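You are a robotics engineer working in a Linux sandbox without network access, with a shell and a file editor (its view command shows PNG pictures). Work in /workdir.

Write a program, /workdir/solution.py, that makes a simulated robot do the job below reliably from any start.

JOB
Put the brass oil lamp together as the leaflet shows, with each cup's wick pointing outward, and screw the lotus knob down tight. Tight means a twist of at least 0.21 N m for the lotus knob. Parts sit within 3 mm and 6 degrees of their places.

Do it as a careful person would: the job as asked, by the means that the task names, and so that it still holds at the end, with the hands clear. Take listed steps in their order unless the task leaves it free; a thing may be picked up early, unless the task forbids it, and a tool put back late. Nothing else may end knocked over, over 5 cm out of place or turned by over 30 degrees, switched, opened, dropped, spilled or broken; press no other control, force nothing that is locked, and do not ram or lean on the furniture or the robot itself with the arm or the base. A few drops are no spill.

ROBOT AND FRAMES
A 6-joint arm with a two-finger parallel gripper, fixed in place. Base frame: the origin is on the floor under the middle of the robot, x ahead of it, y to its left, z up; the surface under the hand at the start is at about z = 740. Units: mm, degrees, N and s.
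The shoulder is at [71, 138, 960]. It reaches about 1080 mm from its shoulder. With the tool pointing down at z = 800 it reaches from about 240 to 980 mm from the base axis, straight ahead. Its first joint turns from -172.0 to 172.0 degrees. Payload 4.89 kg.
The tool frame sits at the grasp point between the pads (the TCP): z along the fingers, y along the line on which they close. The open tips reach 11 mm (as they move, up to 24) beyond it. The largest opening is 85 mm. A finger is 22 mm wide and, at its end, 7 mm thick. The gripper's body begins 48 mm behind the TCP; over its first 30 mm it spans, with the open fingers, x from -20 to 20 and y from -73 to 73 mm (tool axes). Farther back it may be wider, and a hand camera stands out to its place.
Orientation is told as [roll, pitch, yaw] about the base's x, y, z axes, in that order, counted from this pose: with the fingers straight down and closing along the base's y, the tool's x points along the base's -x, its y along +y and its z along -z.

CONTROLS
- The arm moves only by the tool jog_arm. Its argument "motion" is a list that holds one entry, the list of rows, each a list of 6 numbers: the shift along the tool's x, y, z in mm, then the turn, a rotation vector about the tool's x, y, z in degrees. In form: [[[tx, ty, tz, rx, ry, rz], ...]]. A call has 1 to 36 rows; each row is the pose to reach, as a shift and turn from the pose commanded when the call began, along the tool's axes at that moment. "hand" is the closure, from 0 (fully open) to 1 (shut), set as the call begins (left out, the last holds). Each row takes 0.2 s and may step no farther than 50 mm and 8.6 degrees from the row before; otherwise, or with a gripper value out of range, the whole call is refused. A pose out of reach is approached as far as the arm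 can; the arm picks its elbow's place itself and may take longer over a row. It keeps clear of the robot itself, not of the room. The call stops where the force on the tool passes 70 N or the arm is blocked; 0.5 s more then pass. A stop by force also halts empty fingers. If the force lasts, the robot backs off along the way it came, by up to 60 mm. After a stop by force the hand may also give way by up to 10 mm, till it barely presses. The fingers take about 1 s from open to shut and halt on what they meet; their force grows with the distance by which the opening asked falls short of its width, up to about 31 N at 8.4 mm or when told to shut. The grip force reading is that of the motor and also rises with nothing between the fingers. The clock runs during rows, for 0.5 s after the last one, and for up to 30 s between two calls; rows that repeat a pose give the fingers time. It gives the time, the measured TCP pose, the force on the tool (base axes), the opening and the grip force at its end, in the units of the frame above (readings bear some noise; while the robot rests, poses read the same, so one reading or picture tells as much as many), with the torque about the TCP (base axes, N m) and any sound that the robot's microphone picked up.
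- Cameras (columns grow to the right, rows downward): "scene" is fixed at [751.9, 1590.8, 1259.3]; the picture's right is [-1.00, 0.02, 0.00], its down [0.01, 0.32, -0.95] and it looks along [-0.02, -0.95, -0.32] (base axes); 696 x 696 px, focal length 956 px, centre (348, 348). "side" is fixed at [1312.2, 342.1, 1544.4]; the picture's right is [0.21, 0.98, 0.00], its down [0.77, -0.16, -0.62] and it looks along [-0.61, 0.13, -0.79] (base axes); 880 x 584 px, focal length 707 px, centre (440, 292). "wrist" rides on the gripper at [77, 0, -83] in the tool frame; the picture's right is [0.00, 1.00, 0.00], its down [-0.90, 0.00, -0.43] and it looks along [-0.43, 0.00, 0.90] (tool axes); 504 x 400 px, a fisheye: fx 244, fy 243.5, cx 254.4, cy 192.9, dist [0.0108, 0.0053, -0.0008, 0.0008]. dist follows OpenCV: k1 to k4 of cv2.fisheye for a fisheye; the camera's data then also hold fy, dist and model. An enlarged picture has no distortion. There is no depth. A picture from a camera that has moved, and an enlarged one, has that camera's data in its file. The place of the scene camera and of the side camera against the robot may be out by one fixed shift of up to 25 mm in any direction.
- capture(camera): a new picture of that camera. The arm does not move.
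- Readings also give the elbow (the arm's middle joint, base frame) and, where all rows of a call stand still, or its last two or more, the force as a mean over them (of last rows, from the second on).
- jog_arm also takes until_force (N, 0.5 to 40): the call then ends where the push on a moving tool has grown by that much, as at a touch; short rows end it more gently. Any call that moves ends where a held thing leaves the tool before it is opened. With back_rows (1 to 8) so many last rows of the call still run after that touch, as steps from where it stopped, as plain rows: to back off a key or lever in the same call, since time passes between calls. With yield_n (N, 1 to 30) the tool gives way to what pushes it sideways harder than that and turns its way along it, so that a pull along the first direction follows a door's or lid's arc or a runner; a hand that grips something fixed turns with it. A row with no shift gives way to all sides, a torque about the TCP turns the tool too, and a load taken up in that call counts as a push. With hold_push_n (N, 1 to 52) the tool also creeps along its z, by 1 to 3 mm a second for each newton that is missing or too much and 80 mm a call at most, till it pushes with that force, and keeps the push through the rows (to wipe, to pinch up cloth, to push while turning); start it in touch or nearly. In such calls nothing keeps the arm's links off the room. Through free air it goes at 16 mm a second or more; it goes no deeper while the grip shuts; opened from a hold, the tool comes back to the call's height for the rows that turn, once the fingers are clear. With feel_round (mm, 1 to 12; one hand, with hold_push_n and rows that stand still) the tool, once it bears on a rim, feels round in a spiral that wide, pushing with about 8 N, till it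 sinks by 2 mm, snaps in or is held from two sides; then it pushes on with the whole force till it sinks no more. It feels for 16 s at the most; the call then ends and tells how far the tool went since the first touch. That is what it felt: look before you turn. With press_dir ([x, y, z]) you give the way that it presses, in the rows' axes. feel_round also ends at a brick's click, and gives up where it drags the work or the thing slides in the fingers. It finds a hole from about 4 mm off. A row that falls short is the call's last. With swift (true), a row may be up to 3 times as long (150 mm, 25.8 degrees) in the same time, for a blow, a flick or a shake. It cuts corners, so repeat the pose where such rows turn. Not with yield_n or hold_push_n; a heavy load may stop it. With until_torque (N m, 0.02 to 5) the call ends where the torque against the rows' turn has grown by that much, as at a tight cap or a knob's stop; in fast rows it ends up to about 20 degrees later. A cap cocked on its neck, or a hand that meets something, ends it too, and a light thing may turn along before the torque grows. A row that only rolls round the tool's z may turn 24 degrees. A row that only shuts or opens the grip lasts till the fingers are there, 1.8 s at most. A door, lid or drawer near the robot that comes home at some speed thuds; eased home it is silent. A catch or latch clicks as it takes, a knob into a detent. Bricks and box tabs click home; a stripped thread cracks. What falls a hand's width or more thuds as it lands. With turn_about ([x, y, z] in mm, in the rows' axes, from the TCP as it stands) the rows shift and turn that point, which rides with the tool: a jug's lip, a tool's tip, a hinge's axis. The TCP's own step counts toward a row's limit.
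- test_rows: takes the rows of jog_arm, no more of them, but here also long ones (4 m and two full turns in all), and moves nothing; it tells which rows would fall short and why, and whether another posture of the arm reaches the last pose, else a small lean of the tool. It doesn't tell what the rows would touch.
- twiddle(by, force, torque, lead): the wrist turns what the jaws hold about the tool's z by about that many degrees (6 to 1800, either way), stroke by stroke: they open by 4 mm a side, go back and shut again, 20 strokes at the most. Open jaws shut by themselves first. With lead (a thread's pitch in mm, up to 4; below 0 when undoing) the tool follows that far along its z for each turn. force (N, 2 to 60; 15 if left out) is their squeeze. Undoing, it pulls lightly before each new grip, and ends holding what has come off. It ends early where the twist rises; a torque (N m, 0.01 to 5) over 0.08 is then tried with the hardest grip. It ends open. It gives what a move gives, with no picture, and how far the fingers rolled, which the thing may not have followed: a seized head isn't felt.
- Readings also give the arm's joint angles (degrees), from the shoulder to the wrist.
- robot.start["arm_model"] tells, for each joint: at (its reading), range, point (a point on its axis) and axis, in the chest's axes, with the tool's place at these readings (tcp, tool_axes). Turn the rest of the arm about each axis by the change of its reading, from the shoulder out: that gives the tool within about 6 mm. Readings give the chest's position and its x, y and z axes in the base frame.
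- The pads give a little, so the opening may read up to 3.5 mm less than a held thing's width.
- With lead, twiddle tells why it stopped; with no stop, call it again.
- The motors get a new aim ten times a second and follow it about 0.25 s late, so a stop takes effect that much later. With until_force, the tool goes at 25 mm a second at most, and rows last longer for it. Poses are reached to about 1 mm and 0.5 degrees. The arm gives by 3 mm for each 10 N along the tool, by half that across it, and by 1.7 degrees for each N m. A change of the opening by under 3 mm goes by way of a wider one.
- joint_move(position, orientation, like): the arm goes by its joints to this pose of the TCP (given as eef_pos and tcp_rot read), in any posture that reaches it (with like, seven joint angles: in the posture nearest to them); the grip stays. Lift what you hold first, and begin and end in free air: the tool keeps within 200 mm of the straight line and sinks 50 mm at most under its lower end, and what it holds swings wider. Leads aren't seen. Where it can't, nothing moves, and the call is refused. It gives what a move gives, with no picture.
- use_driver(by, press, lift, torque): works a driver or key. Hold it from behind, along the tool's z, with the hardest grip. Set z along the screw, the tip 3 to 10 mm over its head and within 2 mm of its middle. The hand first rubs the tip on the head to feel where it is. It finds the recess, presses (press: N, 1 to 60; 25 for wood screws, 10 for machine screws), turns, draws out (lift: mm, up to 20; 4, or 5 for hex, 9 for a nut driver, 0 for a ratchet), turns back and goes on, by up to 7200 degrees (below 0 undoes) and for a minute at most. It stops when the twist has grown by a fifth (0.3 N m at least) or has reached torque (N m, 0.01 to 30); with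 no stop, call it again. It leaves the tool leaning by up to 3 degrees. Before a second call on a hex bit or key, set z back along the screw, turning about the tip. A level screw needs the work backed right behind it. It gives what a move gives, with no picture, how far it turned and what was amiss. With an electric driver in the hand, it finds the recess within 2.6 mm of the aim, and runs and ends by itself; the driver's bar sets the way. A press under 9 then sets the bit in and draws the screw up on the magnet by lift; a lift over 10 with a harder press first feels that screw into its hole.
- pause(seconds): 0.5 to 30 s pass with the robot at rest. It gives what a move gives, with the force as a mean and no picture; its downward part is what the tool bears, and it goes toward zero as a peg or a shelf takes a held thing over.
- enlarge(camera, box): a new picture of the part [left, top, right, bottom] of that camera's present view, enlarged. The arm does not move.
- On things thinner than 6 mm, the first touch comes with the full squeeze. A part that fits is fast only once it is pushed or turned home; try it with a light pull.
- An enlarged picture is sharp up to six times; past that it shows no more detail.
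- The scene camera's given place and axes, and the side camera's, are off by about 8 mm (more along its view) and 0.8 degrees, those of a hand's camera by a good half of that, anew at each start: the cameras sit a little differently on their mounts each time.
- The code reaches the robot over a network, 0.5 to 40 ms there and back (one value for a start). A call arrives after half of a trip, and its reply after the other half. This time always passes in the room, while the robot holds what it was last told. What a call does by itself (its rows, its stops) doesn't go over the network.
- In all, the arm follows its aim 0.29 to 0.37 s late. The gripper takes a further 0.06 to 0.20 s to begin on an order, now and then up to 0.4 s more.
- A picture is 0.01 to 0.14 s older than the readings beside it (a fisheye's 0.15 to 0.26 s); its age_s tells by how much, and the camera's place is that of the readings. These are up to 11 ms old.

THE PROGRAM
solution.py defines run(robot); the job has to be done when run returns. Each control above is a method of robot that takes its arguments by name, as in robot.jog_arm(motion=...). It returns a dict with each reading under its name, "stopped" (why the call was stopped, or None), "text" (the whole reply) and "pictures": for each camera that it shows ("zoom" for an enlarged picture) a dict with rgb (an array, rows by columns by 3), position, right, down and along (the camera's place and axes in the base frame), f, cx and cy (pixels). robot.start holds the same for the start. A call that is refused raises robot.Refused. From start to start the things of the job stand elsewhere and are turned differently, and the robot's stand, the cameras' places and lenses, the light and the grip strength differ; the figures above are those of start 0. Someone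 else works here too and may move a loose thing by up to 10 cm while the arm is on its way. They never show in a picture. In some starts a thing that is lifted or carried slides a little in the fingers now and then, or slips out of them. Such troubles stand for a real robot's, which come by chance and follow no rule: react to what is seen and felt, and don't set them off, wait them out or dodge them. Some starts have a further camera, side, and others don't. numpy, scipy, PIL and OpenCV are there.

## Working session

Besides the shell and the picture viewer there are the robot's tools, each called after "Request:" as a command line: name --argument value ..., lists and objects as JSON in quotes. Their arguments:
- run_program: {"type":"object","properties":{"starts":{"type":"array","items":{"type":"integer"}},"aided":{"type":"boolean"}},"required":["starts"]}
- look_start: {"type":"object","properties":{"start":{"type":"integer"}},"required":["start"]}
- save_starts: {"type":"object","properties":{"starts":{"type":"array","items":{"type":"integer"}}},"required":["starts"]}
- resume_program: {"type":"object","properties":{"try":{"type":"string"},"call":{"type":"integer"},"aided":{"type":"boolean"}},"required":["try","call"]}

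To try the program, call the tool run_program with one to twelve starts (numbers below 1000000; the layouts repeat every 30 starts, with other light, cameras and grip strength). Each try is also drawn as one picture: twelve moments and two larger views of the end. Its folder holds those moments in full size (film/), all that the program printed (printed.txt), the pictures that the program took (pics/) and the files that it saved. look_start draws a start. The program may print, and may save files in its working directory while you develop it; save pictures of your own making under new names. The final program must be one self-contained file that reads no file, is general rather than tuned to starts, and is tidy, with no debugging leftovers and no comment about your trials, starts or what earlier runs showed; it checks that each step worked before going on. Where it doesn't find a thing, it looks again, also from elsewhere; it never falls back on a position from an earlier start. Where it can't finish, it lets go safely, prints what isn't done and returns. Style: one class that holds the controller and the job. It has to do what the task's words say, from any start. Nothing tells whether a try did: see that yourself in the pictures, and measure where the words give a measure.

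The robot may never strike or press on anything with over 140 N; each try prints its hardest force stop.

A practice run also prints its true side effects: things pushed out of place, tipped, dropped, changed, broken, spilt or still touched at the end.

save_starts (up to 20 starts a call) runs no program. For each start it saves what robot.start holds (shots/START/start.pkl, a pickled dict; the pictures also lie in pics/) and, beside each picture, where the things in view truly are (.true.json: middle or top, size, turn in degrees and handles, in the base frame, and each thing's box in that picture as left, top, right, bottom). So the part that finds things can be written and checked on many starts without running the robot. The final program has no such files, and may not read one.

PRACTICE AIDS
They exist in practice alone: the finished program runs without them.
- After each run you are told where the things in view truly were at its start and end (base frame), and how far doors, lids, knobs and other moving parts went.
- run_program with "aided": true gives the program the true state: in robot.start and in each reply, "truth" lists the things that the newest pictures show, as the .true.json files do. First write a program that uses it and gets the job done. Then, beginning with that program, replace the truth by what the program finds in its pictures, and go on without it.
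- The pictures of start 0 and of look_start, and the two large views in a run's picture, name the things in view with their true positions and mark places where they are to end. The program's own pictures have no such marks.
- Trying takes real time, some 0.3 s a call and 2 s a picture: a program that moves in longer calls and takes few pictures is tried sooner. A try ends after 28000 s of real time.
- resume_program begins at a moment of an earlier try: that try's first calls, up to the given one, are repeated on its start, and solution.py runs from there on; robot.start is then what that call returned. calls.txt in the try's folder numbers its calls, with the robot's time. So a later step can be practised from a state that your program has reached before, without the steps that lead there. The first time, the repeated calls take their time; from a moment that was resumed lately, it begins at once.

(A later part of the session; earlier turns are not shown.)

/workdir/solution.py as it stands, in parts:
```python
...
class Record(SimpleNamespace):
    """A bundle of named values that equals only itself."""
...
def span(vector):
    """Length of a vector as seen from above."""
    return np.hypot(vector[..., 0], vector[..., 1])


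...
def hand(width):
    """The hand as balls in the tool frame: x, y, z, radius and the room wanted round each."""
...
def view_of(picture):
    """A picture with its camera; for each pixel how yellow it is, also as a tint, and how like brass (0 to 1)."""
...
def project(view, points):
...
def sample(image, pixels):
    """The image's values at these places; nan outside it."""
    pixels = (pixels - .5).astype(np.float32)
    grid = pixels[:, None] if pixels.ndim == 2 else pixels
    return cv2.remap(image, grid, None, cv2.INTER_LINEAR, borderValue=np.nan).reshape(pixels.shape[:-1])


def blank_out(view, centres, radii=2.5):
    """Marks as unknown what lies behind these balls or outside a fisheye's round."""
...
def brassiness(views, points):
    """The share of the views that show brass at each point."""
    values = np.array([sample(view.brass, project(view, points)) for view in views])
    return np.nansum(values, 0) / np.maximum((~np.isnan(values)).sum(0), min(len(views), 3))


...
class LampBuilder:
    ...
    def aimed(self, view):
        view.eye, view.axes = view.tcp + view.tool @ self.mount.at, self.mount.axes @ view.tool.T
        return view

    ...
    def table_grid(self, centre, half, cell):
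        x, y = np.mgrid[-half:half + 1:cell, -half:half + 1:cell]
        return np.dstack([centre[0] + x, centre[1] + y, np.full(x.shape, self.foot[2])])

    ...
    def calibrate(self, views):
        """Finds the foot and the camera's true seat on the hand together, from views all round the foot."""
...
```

```bash
cd /workdir && sed -n 520,1100p job.py
```

```text
    def named(self):
        return [each for each in self.loose if each.name]

    def parts(self):
        return [each for each in self.loose if each.name in ORDER]

    def standing(self, name=None):
        return [part for part in self.parts() if upright(part) and name in (None, part.name)]

    def missing(self):
        return list(Counter(self.wanted()) - Counter(part.name for part in self.loose))

    def find_strangers(self, views):
        """Notes the brass that is left in the views besides the named things."""
        self.loose = self.named()
        for place in self.brass_spots(hiding(views, self.loose)):
            if apart(place, [each for each in self.loose if each.name not in (DIE, BARREL)]):
                self.loose.append(stranger_at(place))

    def note(self, part):
        self.loose = [each for each in self.loose if each.name or apart(each.place, [part])] + [part]

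    def examine_changes(self, before, views):
        """Looks closely at the parts that have moved, and at the other brass things as long as a part is missing."""
        def known(each):
            return any(old.name == each.name and upright(old) and span(old.place - each.place) < (4 if old.name else 15)
                       for old in before)

        unsure = []
        for part in self.parts():
            if before and not known(part):
                self.loose = without(self.loose, part) + [stranger_at(part.place)]
                if not self.examine(self.loose[-1]):
                    unsure.append(part)
        self.find_strangers(views)
        for each in sorted(self.loose, key=lambda each: (known(each), span(each.place - self.foot))):
            if not each.name and self.missing() and each in self.loose:
                self.examine(each)
        for part in unsure:
            if part.name in self.missing():
                self.note(part)

    def examine(self, stranger):
        """Looks closely whether a thing is one of the missing parts, standing or fallen; True if it is."""
        views = self.inspect(stranger.place, self.lamp() + self.named())
        if len(views) < 2:
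            return False
        name, axes, place, match = max(((name, *fit_tumbled(views, name, stranger.place)) for name in self.missing()),
                                       key=lambda found: found[3])
        part = thing(name, axes, place)
        if match < .38 or abs(points_of([part])[:, 2].min() - self.foot[2] - 6) > 16:
            return False
        if upright(part):
            part.axes = turn(bearing(axes[:, 0]) * UP)
        self.loose = without(self.loose, stranger)
        self.note(part)
        return True

    # ------------------------------------------------------------ choosing a grip

    def grip_room(self, obstacles, kind, place, tilt, lift, spread=14):
        """For each of the yaws, the room round the robot while it comes down by lift to grip a part at a place."""
        offsets, axes = grip_pose(kind, YAWS, tilt)
        room, balls = np.full(len(YAWS), 1.), hand(min(kind.width + spread, 85))
        for height in np.linspace(0, lift, 3 + int(lift / 45)):
            if (fair := room > -2).any():
                room[fair] = np.minimum(room[fair], self.room(obstacles, place + offsets[fair] + height * UP,
                                                              axes[fair], balls))
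        return room

    def plan(self, parts, *gone, seat=None, tilts=TILTS, finished=False):
        """The roomiest way to take one of these standing parts and, if a seat is given, to set it there."""
        kind, best, seat_room = KIT[parts[0].name], Record(score=-np.inf), -9
        takes = [self.obstacles(part, *gone, finished=finished) for part in parts]
        puts = self.obstacles(parts[0], *gone, seat=seat)
        turned = YAWS - YAWS[:, None]
        effort = (np.abs(wrap(YAWS + 90 - bearing(self.pose()[1][:, 1])))[:, None] + np.abs(wrap(turned))) / 30000
        for tilt in tilts:
            cost = abs(tilt) / 200
            if best.score > .9 - cost:
                break
            put = self.grip_room(puts, kind, seat.place, tilt, seat.depth + 25, 9) if seat else np.ones(len(YAWS))
            seat_room = max(seat_room, put.max())
            for part, obstacles in zip(parts, takes):
                lift = 35 if part.place[2] > self.foot[2] + 100 else kind.height - kind.floor + 45
                take, yaw = self.grip_room(obstacles, kind, part.place, tilt, lift), bearing(part.axes[:, 0])
                askew = (90 - np.abs(np.abs(wrap(YAWS - yaw)) - 90)) * (part.name == CUP)
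                room = np.minimum(np.where(askew < 37, take, -9)[:, None], put)
                if seat and seat.yaw is not None:
                    room[np.abs(wrap((yaw + turned - seat.yaw) * seat.folds)) > 3 * seat.folds] = -9
                score = room - effort - cost - askew[:, None] / 400
                i, j = np.unravel_index(score.argmax(), score.shape)
                if score[i, j] > best.score:
                    end = yaw + turned[i, j]
                    if seat and seat.yaw is not None:
                        end -= wrap((end - seat.yaw) * seat.folds) / seat.folds
                    offset, axes = grip_pose(kind, YAWS[i], tilt)
                    best = Record(score=score[i, j], room=room[i, j], part=part, offset=offset, axes=axes, lift=lift,
                                  width=kind.width, opening=min(kind.width + 14, 85), end=turn(end * UP))
        best.seat, best.seat_room = seat, seat_room
        return best

    def plan_righting(self, part, *gone):
        """The best way to pinch a fallen part and to stand it up, or to lay it where and how that can be done."""
        kind, axis, obstacles = KIT[part.name], part.axes[:, 2], self.obstacles(part, *gone)
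        best = Record(score=-np.inf, room=-9, part=part)
        for (way, belly, girth, tilt, rights), side in product(holds(part), (1, -1)):
            axes = tool_axes(way + 90 - 90 * side, LEANS)
            tips = belly * axis + 7 * axes[:, :, 2]
            tips[:, 2] = np.maximum(tips[:, 2], self.foot[2] + 1.5 - part.place[2] + 11 * np.abs(axes[:, 2, 0]))
            offsets = tips - finger_tip(girth) * axes[:, :, 2]
            across = 2 * np.abs((kind.skin @ part.axes.T - belly * axis) @ axes[0, :, 1]).max()
            opening = min((girth if part.name == CARRIER else across) + 14, 85)
            room = np.min([self.room(obstacles, part.place + offsets + height * UP, axes, hand(width))
                           for height, width in ((0, girth), *product(range(0, 61, 15), [opening]))], 0)
            righted = rights * side * (LEANS - LEANS[:, None])
            left = np.abs(tilt - righted)
            steady = (left < .8 * kind.steady) | (np.abs(left[..., None] - kind.rests).min(2) < 15)
            score = np.where(steady & (room[:, None] > .1), room[:, None].clip(None, 1) - left / 100, -np.inf) \
                - (np.abs(LEANS) + np.abs(LEANS[:, None])) / 1000 + .15 * rights
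            i, j = np.unravel_index(score.argmax(), score.shape)
            if score[i, j] > best.score:
                end = turn(righted[i, j] * heading(way - 90)) @ part.axes
                best = Record(score=score[i, j], room=room[i], part=part, offset=offsets[i], axes=axes[i], lift=60,
                              width=girth, opening=opening, end=end)
        best.seat = None
        return best

    def knob_tilts(self):
        """The least tilt with which the hand reaches the knob on the rod all through a stroke."""
        seat, ahead = self.rod_seat(KNOB), np.abs(wrap(YAWS - bearing(self.foot - SHOULDER))) < 50
        obstacles = self.obstacles(*(part for part in self.built if part.name == KNOB), seat=seat)
        return [max((0, 12, 20, 28, 36, 48), key=lambda tilt: min(
            self.grip_room(obstacles, KIT[KNOB], seat.place, tilt, 40)[ahead].min(), .8))]

    # ------------------------------------------------------------ handling parts

    def approach(self, way):
        self.travel(way.part.place + way.offset + way.lift * UP, way.axes, way.opening)
        self.level = self.pose()[0][2]

    def grip(self, way):
        """Comes down from above a part and shuts the fingers on it."""
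        place = way.part.place + way.offset
        for gap in (5, 0):
            if not self.sink(place + gap * UP, way.axes, gentle=3):
                if self.pose()[0][2] > place[2] + 1:
                    raise Trouble(f'the fingers met something on the way to the {way.part.name}')
                self.rise(1.5)
        self.fingers(0)
        if not way.width - 5 < self.state['gripper_width'] < max(way.opening - 9, way.width + 4):
            raise Trouble(f'the fingers did not close on the {way.part.name}')

    def take(self, way):
        """Looks once more where a loose part is, grips it no harder than it needs, and lifts it."""
        part, kind = way.part, KIT[way.part.name]
        self.approach(way)
        view = self.look(points_of([part]), without(self.loose + self.lamp(), part))
        axes, place, match = fit_part([view], part.name, part.axes, part.place)
        if match < .25:
            self.doubt(f'the {part.name} is not where it was')
        else:
            part.place = place
            if upright(part) and way.axes[2, 2] < -.96 and np.linalg.norm(rotvec(axes @ part.axes.T)) < 10:
                part.axes = axes
        self.grip(way)
        lever = 0 if upright(part) else abs(kind.belly - kind.skin[:, 2].mean())
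        squeeze = max(4, 8.4 * (kind.force + 2 * lever) / max(self.state['grasp_force'], 20))
        self.fingers(min(way.width, self.state['gripper_width']) - squeeze)
        tcp, tool = self.pose()
        self.held = thing(part.name, tool.T @ part.axes, (part.place - tcp) @ tool)
        self.held.place[1] = -self.held.axes[1, 2] * kind.height / 2  # the fingers centre it
        self.held.width = self.state['gripper_width']
        self.loose = without(self.loose, part)
        self.emptied.append(part.place)
        self.withdraw()

    def check_grip(self):
        """Looks how far the held part has slid down in the fingers."""
        held, shape = self.held, KIT[self.held.name].shape
        view = self.look(points_of([self.carried()]), past_hand=False)
        view.eye, view.axes, down = self.mount.at, self.mount.axes, -view.tool[2]
        lever = held.place - [0, 0, finger_tip(held.width) - 6]
        ways = np.array([[*down, 0, 0, 0], [*np.radians(np.cross([0, 1, 0], lever)), 0, 1, 0]])
        _, place, match = max((fit([view], shape, held.axes, held.place + slid * down, ways, (4, 2, 1.5))
                               for slid in (0, 4, 8)), key=lambda found: found[2])
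        if match > max(.35, fit([view], shape, held.axes, held.place, ways[:0], (1.5,))[2] + .1):
            held.place = held.place + down * ((place - held.place) @ down)

    def holding(self, place, axes):
        """The tool's pose that holds the part at a place and with these axes."""
        tool = axes @ self.held.axes.T
        return place - tool @ self.held.place, tool

    def enter(self, seat, axes):
        """Brings the held part's hole onto the tip of the rod or peg, trying round about where it bears on the rim."""
        tip, name = seat.place + seat.depth * UP, self.held.name
        for attempt, aside in enumerate(np.r_[np.zeros((2, 3)), circle(1.6, 0, 6), circle(3.2, 0, 10)]):
            if attempt:
                self.rise(12)
            if attempt % 6 == 1:
                self.check_grip()
            for gap in (9, 6, 3.5):
                self.sink(*self.holding(tip + aside + gap * UP, axes), gentle=0)
                if span(self.carried().place - tip - aside) < .9:
                    break
            self.sink(*self.holding(tip + aside - 6 * UP, axes), gentle=15)
            if self.carried().place[2] < tip[2] - (1.3 if name == KNOB else 3):
                return
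        raise Trouble(f'the {name} does not slip on')

    def put(self, seat, axes):
        """Lowers the held part onto the rod, a peg or the table, and lets go; the knob gets its first turns."""
        name = self.held.name
        self.travel(*self.holding(seat.place + (max(seat.depth, 10) + 25) * UP, axes))
        self.level = self.pose()[0][2]
        if seat.depth:
            _, place, match = self.fit_lamp([self.look(points_of(self.lamp()), self.loose)])
            if match < .2 or span(place - self.foot) > 3:
                self.doubt('the lamp is no longer where it was')
            self.enter(seat, axes)
        if seat.depth and name == KNOB:
            self.held = None
            self.screw(720, TORQUES[0])
        else:
            if self.carried().place[2] > seat.place[2] + 12:
                self.sink(*self.holding(seat.place + 8 * UP, axes), force=12, gentle=0)
            if not self.sink(*self.holding(seat.place + (.5 if name == CUP else -.5) * UP, axes)) and name == CUP:
                self.rise(2)
            self.release()
        self.withdraw()

    def set_down(self, axes):
        """Sets the held part, leaning as these axes do, on a clear place of the table that is easy to reach."""
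        part, obstacles = thing(self.held.name, axes, np.zeros(3)), self.obstacles(finished=True)
        known = np.array([self.foot, *(each.place for each in self.loose), *self.emptied])
        places = (known + np.array([.25, .5, .75, 1])[:, None, None, None] * (known[:, None] - known)).reshape(-1, 3)
        places = thinned(places * [1, 1, 0] + self.foot[2] * UP, 30)
        clear = obstacles.query(places + 10 * UP)[0] - span(points_of([part])).max()
        merit = np.minimum(clear, 50) / 40 - np.abs(span(places - SHOULDER) - 690) / 300 \
            - np.maximum(170 - span(places - self.foot), 0) / 120 - span(places - self.pose()[0]) / 500
        turns = turn(YAWS[:, None] * UP) @ axes
        offsets, tools = self.holding(np.zeros(3), turns)
        balls = hand(self.held.width)
        underside = offsets[0, 2] + balls[:, :3] @ tools[0, 2] - balls[:, 3]
        lowest = min(points_of([part])[:, 2].min(), underside.min() - 1)
        lead = int(round(bearing(axes[:, 0 if upright(part) else 2]) / 6)) + 30
        balls, best = hand(min(self.held.width + 11, 85)), (-np.inf,)
        for tried, i in enumerate(np.argsort(-merit)):
            base = places[i] - lowest * UP
            room = np.min([self.room(obstacles, base + offsets + z * UP, tools, balls) for z in range(0, 37, 12)], 0)
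            again = self.grip_room(obstacles, KIT[part.name], places[i], 42 * (axes[2, 2] < .8), 45).clip(0)
            score = 3 * room.clip(None, 1) + np.roll(again, -lead) + again.mean() + merit[i] - np.abs(wrap(YAWS)) / 2000
            best = max(best, (score.max(), i, score.argmax(), room[score.argmax()]))
            if tried >= 15 and best[3] > ROOMY:
                break
        part.place, part.axes = places[best[1]] - lowest * UP, turns[best[2]]
        stood = upright(self.carried())
        self.put(Record(place=part.place, depth=0), part.axes)
        if stood:
            self.loose.append(part)
        else:
            self.loose.append(stranger_at(points_of([part]).mean(0) * [1, 1, 0] + self.foot[2] * UP))
            self.examine(self.loose[-1])

    def screw(self, angle, torque):
        """Turns the gripped knob by up to this angle and lets go of it; True if it got tight."""
        pose = self.pose()
        if pose[1][2, 2] < -.995:
            self.order(self.robot.twiddle, by=angle, force=30, torque=torque, lead=PITCH)
            return 'torque asked for' in str(self.state['stopped'])
        start, press = wrap(bearing(self.foot - SHOULDER) + 135 - bearing(pose[1][:, 1])), 2.5
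        self.orbit(pose, self.foot, 0, start)
        for _ in range(angle // 90):  # a leaning hand swings round the rod, pressing so that the foot doesn't slide
            self.fingers(0)
            self.orbit(pose, self.foot, start, start - 90, -press, until_torque=torque)
            stopped = self.state['stopped']
            self.release()
            if stopped:
                return 'torque grew' in stopped
            self.orbit(pose, self.foot, start - 90, start, press)
        return False

    # ------------------------------------------------------------ making room

    def move_aside(self, way):
        self.take(way)
        self.set_down(way.part.axes if upright(way.part) else way.end)

    def leaflet_goals(self, leaflet, way):
        """Poses on the table, the nearest first, in which a leaflet is well clear of the robot on a way."""
        ends = [(way.part.place, np.eye(3), way.lift)]
        if way.seat:
            ends.append((way.seat.place, way.end @ way.part.axes.T, way.seat.depth + 25))
        poses = [(place + turned @ way.offset + height * UP, turned @ way.axes)
                 for place, turned, lift in ends for height in np.linspace(0, lift, 3)]
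        tcps, tools = map(np.array, zip(*poses))
        balls, (*_, centres, radii) = hand(way.opening)[::3], posture(tcps, tools)
        centres = np.concatenate([centres, tcps[:, None] + balls[:, :3] @ tools.swapaxes(1, 2)], 1)
        moves = np.array(list(product(range(-150, 151, 30), range(-300, 301, 30), range(-60, 61, 15))))
        moves = moves[np.argsort(np.linalg.norm(moves * [1.5, 1, 5], axis=1))]
        frames, places = turn(moves[:, 2:] * UP) @ leaflet.axes, leaflet.place + moves * [1, 1, 0] @ leaflet.axes.T
        steady, board = self.inland(places + 64 * frames[:, :, 0]) > 50, cKDTree(BOARD)
        for axes, place in zip(frames[steady], places[steady]):
            gaps = board.query((centres - place) @ axes, distance_upper_bound=120)[0] - np.r_[radii, balls[:, 3]]
            if gaps.min() > 25 and board.query((SHOULDER - place) @ axes)[0] > 230:
                yield axes, place

    def shift_leaflet(self, leaflet, way):
        """Slides a leaflet out of a way if there is a free place for it; True if so."""
        obstacles = self.obstacles(leaflet, finished=True)
        about = thinned(obstacles.data * [1, 1, 0], 12)
        for axes, place in self.leaflet_goals(leaflet, way):
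            frames, places = glide(leaflet, axes, place)
            gaps = off_sole((about - places[:, None]) @ frames)
            for pinch in PINCHES if (gaps > np.minimum(gaps[0] - 2, 20)).all() else ():
                if self.room(obstacles, places + frames @ pinch.at, frames @ pinch.axes, hand(70)).min() > 1:
                    self.slid.append((leaflet, pinch, leaflet.axes, leaflet.place))
                    self.slide(leaflet, pinch, axes, place)
                    return True
        return False

    def slide(self, leaflet, pinch, axes, place):
        """Pinches a leaflet by its top edge and slides it over the table to a pose."""
        way = Record(part=leaflet, offset=leaflet.axes @ pinch.at, axes=leaflet.axes @ pinch.axes,
                     lift=70, width=6.5, opening=70)
        self.approach(way)
        self.grip(way)
        frames, places = glide(leaflet, axes, place)
        arrived = self.follow(places + frames @ pinch.at, frames @ pinch.axes, 2, until_force=8)
        tcp, tool = self.pose()
        leaflet.axes = turn(bearing(tool @ pinch.axes[0]) * UP)
        leaflet.place = (tcp - leaflet.axes @ pinch.at) * [1, 1, 0] + place[2] * UP
        self.fingers(way.opening)
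        self.withdraw()
        if not arrived:
            raise Trouble('the leaflet does not slide')

    def put_leaflets_back(self):
        while self.slid:
            self.slide(*self.slid[-1])
            self.slid.pop()

    def make_room(self, planner, way):
        """Moves a leaflet, a neighbour or the part itself to a better place if that gives more room; False if not."""
        for leaflet in self.leaflets:
            if (wish := planner(leaflet)).room > max(way.room + .2, 0) and self.shift_leaflet(leaflet, wish):
                return True
        alike = self.standing(way.part.name) if way.seat else []
        near = [part for part in without(self.standing(), way.part, *alike) if span(part.place - way.part.place) < 170]
        for i, part in enumerate(alike + near):
            after = way.seat_room if i < len(alike) else planner(part).room
            if after > way.room + .2 and (detour := self.plan([part])).room > max(way.room + .2, -.5):
                self.move_aside(detour)
                return True
        return False

    def roomy_way(self, planner):
        """The planner's way, once up to three things that take its room are moved; planner(thing) omits a thing."""
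        way = planner()
        for _ in range(3):
            if way.room > ROOMY or not self.make_room(planner, way):
                break
            way = planner()
        return way

    def stand_up_fallen(self):
        for _ in range(4):
            fallen = without(self.parts(), *self.standing())
            if not fallen:
                return
            easiest = max(fallen, key=lambda part: self.plan_righting(part).score)
            if (way := self.roomy_way(partial(self.plan_righting, easiest))).room < 0:
                return
            self.move_aside(way)

    def clear_surroundings(self):
        """Moves the parts that the lamp's arms and cups would keep the hand from."""
        for part in [part for part in self.standing() if ORDER.index(part.name) > ORDER.index(CARRIER)]:
            if part in self.loose and (later := self.plan([part], *self.leaflets, finished=True).room) < ROOMY:
                if self.plan([part], *self.leaflets).room > max(later + .2, 0):
                    if (way := self.roomy_way(partial(self.plan, [part]))).room > 0:
                        self.move_aside(way)

    # ------------------------------------------------------------ the steps

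    def add(self, name):
        """Builds in one part and checks that it is there."""
        seat, tilts = self.next_seat(name), self.knob_tilts() if name == KNOB else TILTS
        if not self.standing(name):
            raise Trouble(f'the {name} was not found' if name in self.missing() else f'the {name} has fallen over')
        way = self.roomy_way(lambda *gone: self.plan(self.standing(name), *gone, seat=seat, tilts=tilts))
        if way.room < -.5:
            raise Trouble(f'there is no room to take the {name}')
        count = len(self.built)
        self.take(way)
        self.put(seat, way.end)
        if name != CUP:
            self.check_rod()
        if name in (CARRIER, CUP):
            self.check_pegs()
        if len(self.built) <= count:
            raise Trouble(f'the {name} is not on the lamp')

    def set_wicks(self, limits):
        """Measures where the wicks point and twists the cups that are off by more than the round's limit."""
        for limit in limits:
            self.check_pegs()
            if CUP in self.wanted():
                raise Trouble('a cup has come off')
            errors = []
            for cup in self.cups():
                cup.axes, place, _ = fit_part([self.look(points_of([cup]))], CUP, cup.axes, cup.place)
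                errors.append(wrap(bearing(place - self.foot) - bearing(cup.axes[:, 0])))
            if np.abs(errors).max() <= limit:
                return
            for cup, error in zip(self.cups(), errors):
                if abs(error) > limit and (way := self.plan([cup])).room > 0:
                    self.approach(way)
                    self.grip(way)
                    self.orbit(self.pose(), cup.place, 0, error)
                    self.release()
                    self.withdraw()
        raise Trouble('a wick does not point outward')

    def tighten(self):
        """Screws the knob tight and checks that it has come down on the bead."""
        knob, seat = next(part for part in self.built if part.name == KNOB), self.rod_seat(KNOB)
        knob.place = seat.place + 4 * UP
        way = self.plan([knob], tilts=self.knob_tilts())
        if way.room < -.5:
            raise Trouble('the lotus knob is out of reach')
        self.approach(way)
        self.grip(way)
        twisted = any(self.screw(1080, torque) for torque in TORQUES)
        self.withdraw()
        if not twisted:
            raise Trouble('the lotus knob does not get tight')
        views = self.inspect(seat.place)
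        _, place, match = fit(views, KIT[KNOB].shape, np.eye(3), knob.place, ANY_WAY[:3], (8, 4, 2, 1.5))
        if match < .2:
            self.doubt('the lotus knob is hard to see')
        elif place[2] > seat.place[2] + 3:
            raise Trouble('the lotus knob is not down on the bead')
        self.tight = True

    def retreat(self):
        self.travel(*self.overhead(self.foot, 90, height=450))

    def assemble(self):
        while wanted := self.wanted():
            self.stand_up_fallen()
            if wanted[0] in (COLLAR, CARRIER):
                self.clear_surroundings()
            if wanted[0] == SHORT_STEM:
                self.set_wicks((2.5, 3, 3.5, 4.5, 5))
            self.add(wanted[0])
        if not self.tight:
            self.tighten()
        self.put_leaflets_back()
        self.set_wicks((4, 4.5, 5, 5))
        self.retreat()

    def back_off(self):
        """Lifts the hand clear and puts down what it still holds."""
        self.order(self.robot.pause, seconds=2)
        if not self.held and self.state['grasp_force'] > 5 or self.state['gripper_width'] < 15:
            self.fingers(max(self.state['gripper_width'] + 11, 32))
        self.withdraw()
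        if self.held:
            self.set_down(self.carried().axes)

    def build(self):
        """Does the job; after any trouble it takes stock anew and goes on from what it finds."""
        repeats = 0
        while repeats < 4 and self.troubles.total() < 20:
            try:
                if self.troubles:
                    self.back_off()
                if not self.surveyed:
                    self.survey()
                self.take_stock(wider=max(repeats - 1, 0))
                self.assemble()
                return print('The lamp is built and its knob is tight.')
            except Exception as trouble:  # a refused call or a picture that yields nothing is a trouble too
                print(f'Trouble: {trouble}.')
                self.troubles[len(self.built), str(trouble)] += 1
                repeats = self.troubles[len(self.built), str(trouble)]
        with suppress(Trouble, self.robot.Refused):
            self.back_off()
            self.put_leaflets_back()
            if self.surveyed:
                self.retreat()
        print('Not done:', ', '.join(self.wanted() + ['tightening the knob'] * (not self.tight)) or 'setting the wicks')
```

```bash
cd /workdir && cat pm.py; ls runs/045_start122/pics | tail -150 | tr '\n' ' '; sed -n 385,446p runs/045_start122/calls.txt | tr '\n' ';'
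```

```text
"""pm.py RUN a b [cols scale]: tiles the pictures taken between two calls of an unaided run"""
import sys,glob,json,cv2,numpy as np
R='runs/'+sys.argv[1]; calls=[l.split() for l in open(R+'/calls.txt')]
cs=[c for c in calls if c[3] in('capture','enlarge')]
ps=sorted(glob.glob(R+'/pics/*.png'),key=lambda f:int(f.split('/')[-1].split('_')[0])); ps=[p for p in ps if '/000_' not in p]
assert len(cs)==len(ps),(len(cs),len(ps))
want=set()
for w in sys.argv[2].split(','):
    a,_,b=w.partition('-'); want|=set(range(int(a),int(b or a)+1))
n=int(sys.argv[3]) if len(sys.argv)>3 else 4; S=int(sys.argv[4]) if len(sys.argv)>4 else 320
ims=[]
for c,p in zip(cs,ps):
    if int(c[0]) in want:
        i=cv2.imread(p); k=S/max(i.shape[:2]); i=cv2.resize(i,None,fx=k,fy=k,interpolation=cv2.INTER_AREA)
        i=np.pad(i,((0,S-i.shape[0]),(0,S-i.shape[1]),(0,0))); j=json.load(open(p[:-3]+'json'))
        cv2.putText(i,f"{c[0]} {c[1]}s {np.round(j['position']).astype(int).tolist()}",(4,14),0,0.45,(0,255,255),1); ims.append(i)
while len(ims)%n: ims.append(ims[0]*0)
cv2.imwrite('v/a.png',np.vstack([np.hstack(ims[i:i+n]) for i in range(0,len(ims),n)]))
476_zoom.json 476_zoom.png 478_zoom.json 478_zoom.png 479_zoom.json 479_zoom.png 480_zoom.json 480_zoom.png 482_zoom.json 482_zoom.png 485_zoom.json 485_zoom.png 486_zoom.json 486_zoom.png 489_zoom.json 489_zoom.png 492_zoom.json 492_zoom.png 494_zoom.json 494_zoom.png 498_zoom.json 498_zoom.png 503_wrist.json 503_wrist.png 505_wrist.json 505_wrist.png 507_wrist.json 507_wrist.png 509_wrist.json 509_wrist.png 511_wrist.json 511_wrist.png 514_wrist.json 514_wrist.png 516_wrist.json 516_wrist.png 518_wrist.json 518_wrist.png 520_wrist.json 520_wrist.png 522_wrist.json 522_wrist.png 525_zoom.json 525_zoom.png 527_zoom.json 527_zoom.png 528_zoom.json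 528_zoom.png 529_zoom.json 529_zoom.png 531_zoom.json 531_zoom.png 532_zoom.json 532_zoom.png 533_zoom.json 533_zoom.png 535_zoom.json 535_zoom.png 539_zoom.json 539_zoom.png 540_zoom.json 540_zoom.png 543_zoom.json 543_zoom.png 545_zoom.json 545_zoom.png 547_zoom.json 547_zoom.png 551_zoom.json 551_zoom.png 556_wrist.json 556_wrist.png 558_wrist.json 558_wrist.png 561_wrist.json 561_wrist.png 563_wrist.json 563_wrist.png 565_wrist.json 565_wrist.png 567_wrist.json 567_wrist.png 569_wrist.json 569_wrist.png 571_wrist.json 571_wrist.png 573_wrist.json 573_wrist.png 575_wrist.json 575_wrist.png 578_zoom.json 578_zoom.png 580_zoom.json 580_zoom.png 581_zoom.json 581_zoom.png 582_zoom.json 582_zoom.png 584_zoom.json 584_zoom.png 585_zoom.json 585_zoom.png 586_zoom.json 586_zoom.png 588_zoom.json 588_zoom.png 592_zoom.json 592_zoom.png 595_zoom.json 595_zoom.png 597_zoom.json 597_zoom.png 599_zoom.json 599_zoom.png 603_zoom.json 603_zoom.png 608_wrist.json 608_wrist.png 610_wrist.json 610_wrist.png 613_wrist.json 613_wrist.png 615_wrist.json 615_wrist.png 617_wrist.json 617_wrist.png 619_wrist.json 619_wrist.png 621_wrist.json 621_wrist.png 623_wrist.json 623_wrist.png 625_wrist.json 625_wrist.png 627_wrist.json 627_wrist.png 630_zoom.json 630_zoom.png 632_zoom.json 632_zoom.png 633_zoom.json 633_zoom.png 634_zoom.json 634_zoom.png 636_zoom.json 636_zoom.png 637_zoom.json 637_zoom.png 639_zoom.json 639_zoom.png 385 684.4 s jog_arm;386 685.6 s jog_arm;387 686.9 s jog_arm;388 689.0 s jog_arm;389 689.0 s enlarge;390 693.4 s jog_arm;391 693.4 s enlarge;392 696.7 s jog_arm;393 698.2 s jog_arm;394 699.6 s jog_arm;395 701.1 s jog_arm;396 702.2 s jog_arm;397 704.7 s pause;398 705.5 s jog_arm;399 706.3 s jog_arm;400 710.6 s jog_arm;401 710.6 s capture;402 713.5 s jog_arm;403 713.6 s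 capture;404 717.3 s jog_arm;405 717.3 s capture;406 720.4 s jog_arm;407 720.5 s capture;408 723.8 s jog_arm;409 723.8 s capture;410 727.1 s jog_arm;411 727.2 s capture;412 730.5 s jog_arm;413 730.5 s capture;414 733.6 s jog_arm;415 733.7 s capture;416 737.2 s jog_arm;417 737.2 s capture;418 740.1 s jog_arm;419 740.2 s capture;420 745.6 s jog_arm;421 751.0 s jog_arm;422 751.1 s enlarge;423 755.2 s jog_arm;424 755.2 s enlarge;425 755.3 s enlarge;426 755.4 s enlarge;427 758.9 s jog_arm;428 758.9 s enlarge;429 759.0 s enlarge;430 759.0 s enlarge;431 761.9 s jog_arm;432 762.0 s enlarge;433 767.4 s jog_arm;434 772.8 s jog_arm;435 772.9 s enlarge;436 772.9 s enlarge;437 779.0 s jog_arm;438 784.2 s jog_arm;439 784.3 s enlarge;440 787.0 s jog_arm;441 787.0 s enlarge;442 789.7 s jog_arm;443 789.8 s enlarge;444 792.5 s jog_arm;445 794.0 s jog_arm;446 797.8 s jog_arm;
```

```bash
cd /workdir && python3 pm.py 045_start122 391-447 5 330
```

```text
(no output)
```

View /workdir/v/a.png

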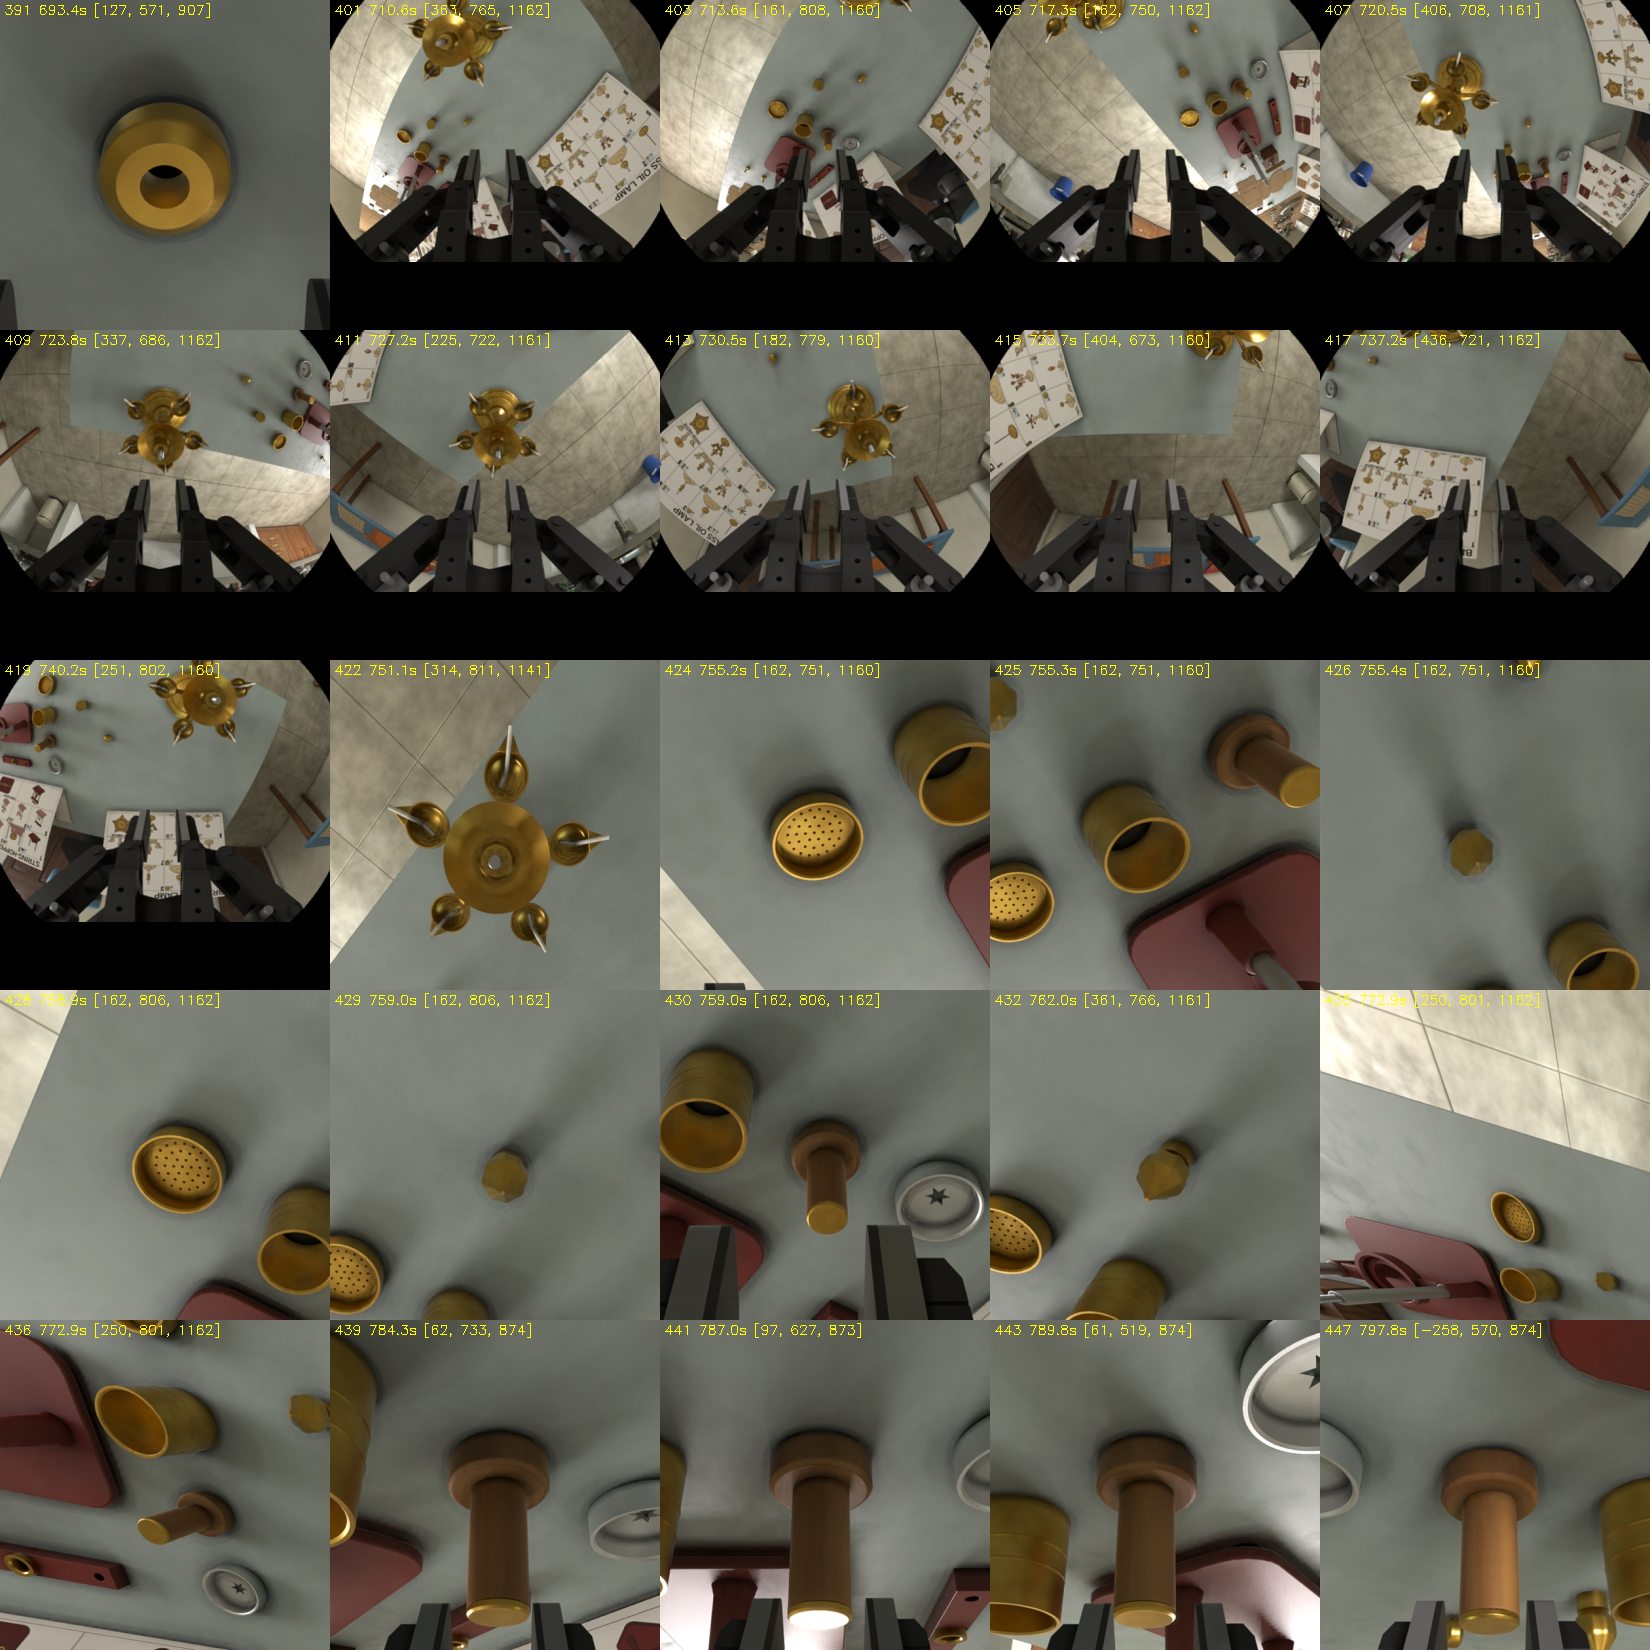

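```bash
cd /workdir && cat runs/045_start122/pics/503_wrist.json; echo; cat > t70.py <<'EOF'
import sys,glob,json,cv2,numpy as np
from scipy.ndimage import distance_transform_edt
import solution as S
def pics(run):
    R='runs/'+run; calls=[l.split() for l in open(R+'/calls.txt')]
    cs=[c for c in calls if c[3] in('capture','enlarge')]
    ps=sorted(glob.glob(R+'/pics/*.png'),key=lambda f:int(f.split('/')[-1].split('_')[0])); ps=[p for p in ps if '/000_' not in p]
    return {int(c[0]):p for c,p in zip(cs,ps)}
def load(p):
    j=json.load(open(p[:-3]+'json')); j['rgb']=cv2.imread(p)[...,::-1]
    v=S.view_of(j); v.rgb=j['rgb']; return v
if __name__=='__main__':
    P=pics('045_start122')
    rows=[]
    for a,b in((401,419),(452,470),(503,521),(553,571)):
        vs=[load(P[c]) for c in range(a,b+1,2)]
        b0=np.array([124,663,750.])
        x,y=np.mgrid[-60:61:1,-60:61:1]
        g=np.dstack([b0[0]+x,b0[1]+y,np.full(x.shape,750.)])
        ims=[]
        for v in vs:
            px=S.project(v,g)
            ims.append(np.dstack([np.nan_to_num(S.sample(v.rgb[...,k].astype(np.float32),px)) for k in (2,1,0)]))
        br=S.brassiness(vs,g)
        ims.append(np.dstack([br*255]*3))
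        rows.append(np.hstack(ims))
        rows.append(np.hstack([np.dstack([255*np.nan_to_num(S.sample(v.brass,S.project(v,g)),nan=.3)]*3) for v in vs]+[np.dstack([(br>.7)*255]*3)]))
        print(br.max(),distance_transform_edt(br>.7).max())
    cv2.imwrite('v/a.png',np.vstack(rows).astype(np.uint8))
EOF
python3 t70.py
```

```text
{"position": [361.8, 764.2, 1161.9], "right": [0.6764, -0.7365, -0.0003], "down": [-0.6166, -0.5665, 0.5467], "along": [-0.4028, -0.3696, -0.8373], "f": 244.0, "cx": 254.4, "cy": 192.9, "fy": 243.5, "dist": [0.0108, 0.0053, -0.0008, 0.0008], "model": "fisheye", "age_s": 0.221}
0.9709821343421936 4.0
0.9756221771240234 4.0
0.9648630619049072 4.0
0.9726896286010742 4.47213595499958
```

View /workdir/v/a.png

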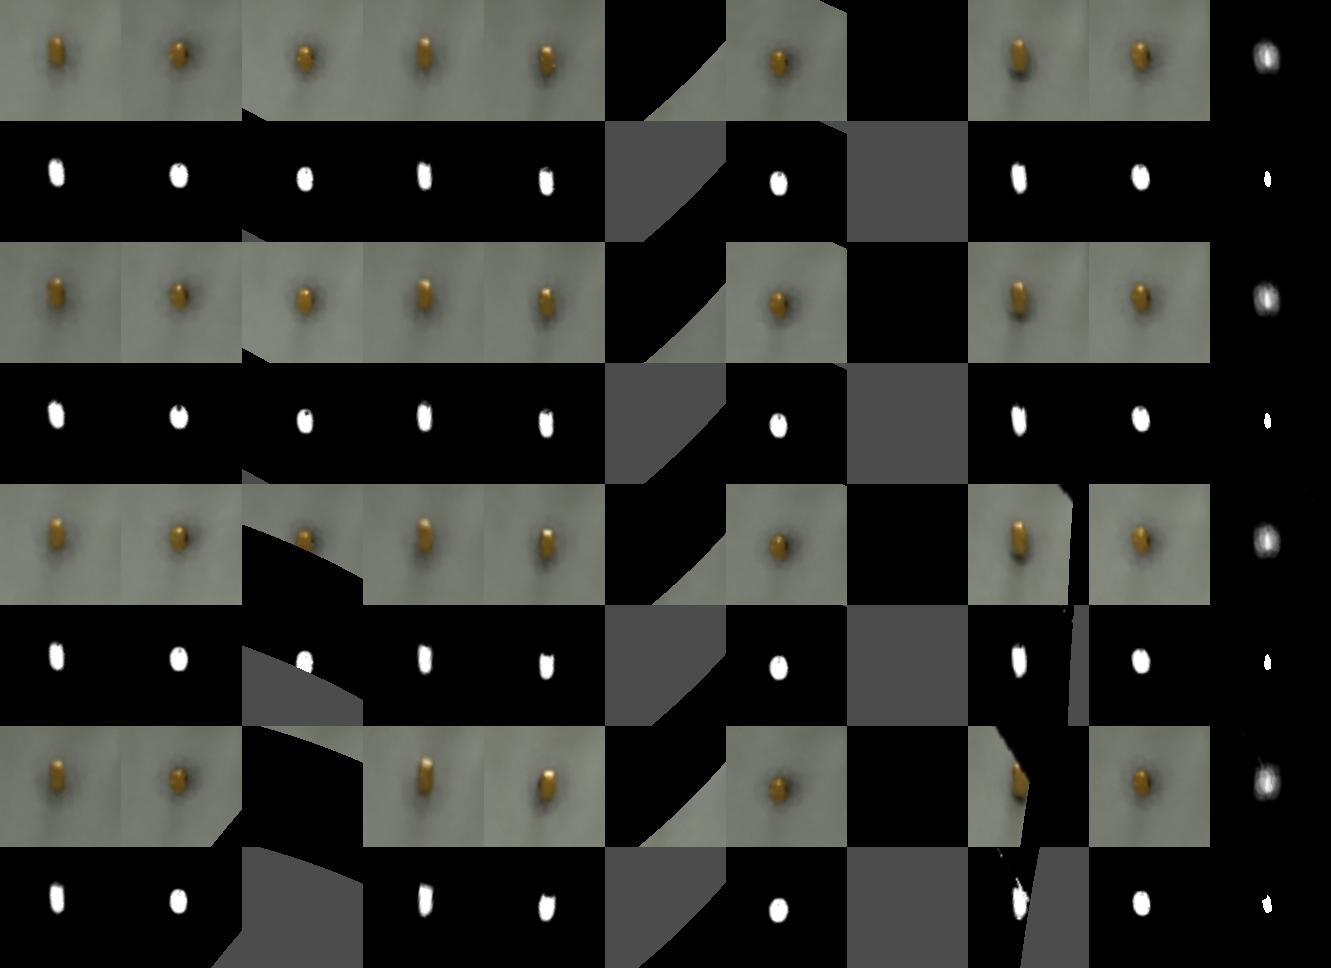

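```bash
cd /workdir && cat > t71.py <<'EOF'
import sys,numpy as np,cv2,glob,json
from scipy.ndimage import distance_transform_edt, maximum_filter
import solution as S
from t70 import pics,load
class Rb: pass
def builder(run,foot):
    R='runs/'+run
    P=pics(run)
    b=S.LampBuilder.__new__(S.LampBuilder)
    j=json.load(open('start0/pics/000_wrist.json'))
    v=load('start0/pics/000_wrist.png')
    place,axes=np.array([566.2,96.0,1095.7]),S.DOWN
    b.mount=b.given_mount=S.Record(at=(v.eye-place)@axes,axes=v.axes@axes)
    def view(c):
        v=load(P[c]); v.tool=v.axes.T@b.given_mount.axes; v.tcp=v.eye-v.tool@b.given_mount.at
        balls=S.hand(32); S.blank_out(b.aimed(v),v.tcp+balls[:,:3]@v.tool.T,balls[:,3]); return v
    b.foot=np.array(foot,float)
    cs=sorted(P); caps=[c for c in cs if 'wrist' in P[c]]
    zs=[c for c in cs if 'zoom' in P[c] and c<caps[20]]
    print('calib',b.calibrate([view(c) for c in zs]),b.foot)
    return b,view
if __name__=='__main__':
    b,view=builder('045_start122',[316,813,740])
    for a,e in((401,419),(452,470),(503,521),(553,571)):
        vs=[view(c) for c in range(a,e+1,2)]
        grid=b.table_grid(b.foot,550,3)
        brass=cv2.morphologyEx(S.brassiness(vs,grid+10*S.UP),cv2.MORPH_CLOSE,np.ones((5,5)))
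        solid=cv2.GaussianBlur(brass,(0,0),1)>.7
        depth=cv2.GaussianBlur(distance_transform_edt(solid)*3,(0,0),1.2)
        m=S.span(grid-[124,663,0])<20
        print(depth[m].max(),solid[m].sum())
EOF
python3 t71.py; cat dev_tip.py; cat rp.py; cat mk.sh; cat fin.sh; ls runs | tr '\n' ' '; df -h /workdir | tail -1; nproc; free -g
```

```text
calib 0.8451809097499418 [315.57598413 812.21296449 739.9645424 ]
3.5449980053175643 20
3.485888240105715 18
3.5449980053175643 20
3.6037248490418863 21
_holds=holds; MODE=[0]
def holds(part):
    h=_holds(part); k=KIT[part.name]
    if MODE[0]==1 and not h[-1][-1]: return h[-1:]
    if MODE[0]==2 and len(h)<4: return [(h[0][0]+180,k.belly,k.girth,180-h[0][3],True)]
    return h
def run(robot):
    s=Dev(Tape(robot)); s.robot.out=open('calls.pkl','wb'); rng=np.random.default_rng(abs(int(robot.start['eef_pos'][0]*10)))
    def fallen(): return without(s.parts(),*s.standing())
    def state(name):
        p=s.loose[-1]; t=s.near(name,p.place+10*UP)
        return f"{t['tilt']}"+('' if p.name else '?')
    try:
        for _ in range(3):
            try: s.survey(); s.take_stock(0); break
            except Trouble as e: print(e)
        names=[CUP,CUP,COLLAR,*rng.permutation([LONG_STEM,SHORT_STEM,KNOB])[:2],rng.choice([RING,BEAD,BOWL])]
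        for name in map(str,rng.permutation(names)):
          o=[name]
          try:
            way=s.plan(s.standing(name),tilts=(36,))
            if way.room<.5: continue
            s.take(way); yaw=bearing(way.axes[:,1])-90
            s.held.axes=s.held.axes.copy(); axes=tool_axes(yaw,-52)@tool_axes(yaw,36).T@way.part.axes
            s.set_down(axes); s.loose[-1]=stranger_at(points_of(s.loose[-1:]).mean(0)*[1,1,0]+s.foot[2]*UP)
            t=s.near(name,s.loose[-1].place+10*UP); s.loose[-1].place=np.r_[t['centre'][:2],s.foot[2]]
            s.examine(s.loose[-1]); o.append('laid '+state(name))
            MODE[0]=rng.choice([0,1,2] if name in(CUP,COLLAR,LONG_STEM) else [0,1])
            for i in range(5):
                if not fallen(): break
                way=s.plan_righting(fallen()[0]); m=MODE[0]; MODE[0]=0
                if way.room<0: o.append('no room'); continue
                s.move_aside(way); o.append(f"{'  EI'[m+1]}{np.degrees(np.arccos(np.clip(way.end[2,2],-1,1))):.0f}>"+state(name))
            if s.missing(): raise Trouble('lost')
          except Trouble as e:
            MODE[0]=0; o.append(str(e)); s.troubles[0,str(e)]+=1
            try: s.back_off(); s.take_stock(0); s.stand_up_fallen(); o.append(f'then {len(fallen())} fallen, missing {s.missing()}')
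            except Trouble as e: o.append(str(e)); s.back_off(); s.take_stock(0)
            s.troubles.clear()
          print(*o,sep=' | ')
    except Exception: print(traceback.format_exc()[-700:])
    finally: finish(s,robot)
"""offline replay of a tape from a snap: at(run,n) -> Dev whose robot replays calls n.."""
import pickle,sys,numpy as np,importlib
def load(run):
    T=pickle.load(open(f'/workdir/runs/{run}/tape.pkl','rb'))
    if T['log'] is None:
        T['log']=[]; f=open(f'/workdir/runs/{run}/calls.pkl','rb')
        while f.peek(1): T['log'].append(pickle.load(f))
    return T
class End(Exception): pass
class Fake:
    class Refused(Exception): pass
    def __init__(s,T,n): s.T=T; s.i=n; s.start=T['start']
    def __getattr__(s,name):
        def call(**k):
            if s.i>=len(s.T['log']): raise End()
            nm,kk,r=s.T['log'][s.i]
            if nm!=name: raise End(f'diverged at {s.i}: {name} vs {nm}')
            s.i+=1; return r
        return call
def at(S,T,n):
    s=S.Dev.__new__(S.Dev)
    class U(pickle.Unpickler):
        def persistent_load(self,i): return S.Record
        def find_class(self,m,c):
            try: return super().find_class(m,c)
            except Exception: return getattr(S,c)
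    import io
    s.__dict__.update(U(io.BytesIO(T['snaps'][n])).load()); s.robot=S.Tape(Fake(T,n)); s.base=n; S.CUR[:]=[s]; S.log('replay')
    for _,_,r in T['log'][:n]: s.robot.see(r)
    return s
cat geo.py vis.py job.py dev.py dev_run.py > solution.py; python3 -c "import solution"
cat geo.py vis.py job.py fin_run.py > solution.py; python3 -c "import solution"; python3 unused.py; awk 'length>120{print "long: "FNR}' solution.py; md5sum solution.py
003_start0 004_start0 005_start0 006_start5 007_start0 007_start15 007_start16 007_start17 007_start22 007_start5 007_start6 007_start9 008_start16 008_start6 009_start16 010_start16 011_start6 012_start16 013_start23 013_start7 014_start0 015_start1 015_start10 015_start2 015_start3 015_start4 015_start5 015_start6 015_start7 015_start8 015_start9 016_start3 016_start6 017_start6 018_start6 019_start6 020_start6 021_start21 021_start3 021_start6 022_start1 022_start10 022_start12 022_start2 022_start4 022_start7 022_start8 022_start9 023_start13 023_start14 023_start19 023_start8 024_start1 024_start17 024_start2 025_start0 025_start10 025_start11 025_start14 025_start16 025_start5 025_start7 025_start9 026_start16 027_start0 027_start11 027_start16 027_start5 028_start0 028_start11 028_start16 028_start5 029_start5 030_start5 031_start20 031_start24 031_start25 031_start26 031_start27 031_start28 031_start29 031_start5 032_start32 032_start33 032_start34 032_start36 032_start38 032_start42 032_start43 032_start45 032_start48 032_start49 032_start51 032_start52 033_start32 033_start38 033_start42 033_start43 033_start49 033_start51 033_start52 034_start33 034_start45 034_start51 034_start57 034_start61 034_start64 034_start73 035_start57 035_start60 035_start67 035_start69 035_start70 035_start76 035_start77 036_start0 036_start17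 036_start22 036_start24 036_start5 037_start100 037_start101 037_start102 037_start103 037_start104 037_start105 038_start15 038_start19 038_start3 038_start7 038_start9 039_start106 039_start107 039_start108 039_start109 039_start110 039_start111 040_start137 040_start17 040_start47 041_start1 041_start47 042_start3 042_start6 043_start15 043_start19 043_start9 044_start112 044_start113 044_start114 044_start115 044_start116 044_start117 045_start118 045_start119 045_start120 045_start121 045_start122 045_start123 /dev/vda        252G  5.1G   77G   7% /
2
               total        used        free      shared  buff/cache   available
Mem:               3           0           3           0           0           3
Swap:              0           0           0
```

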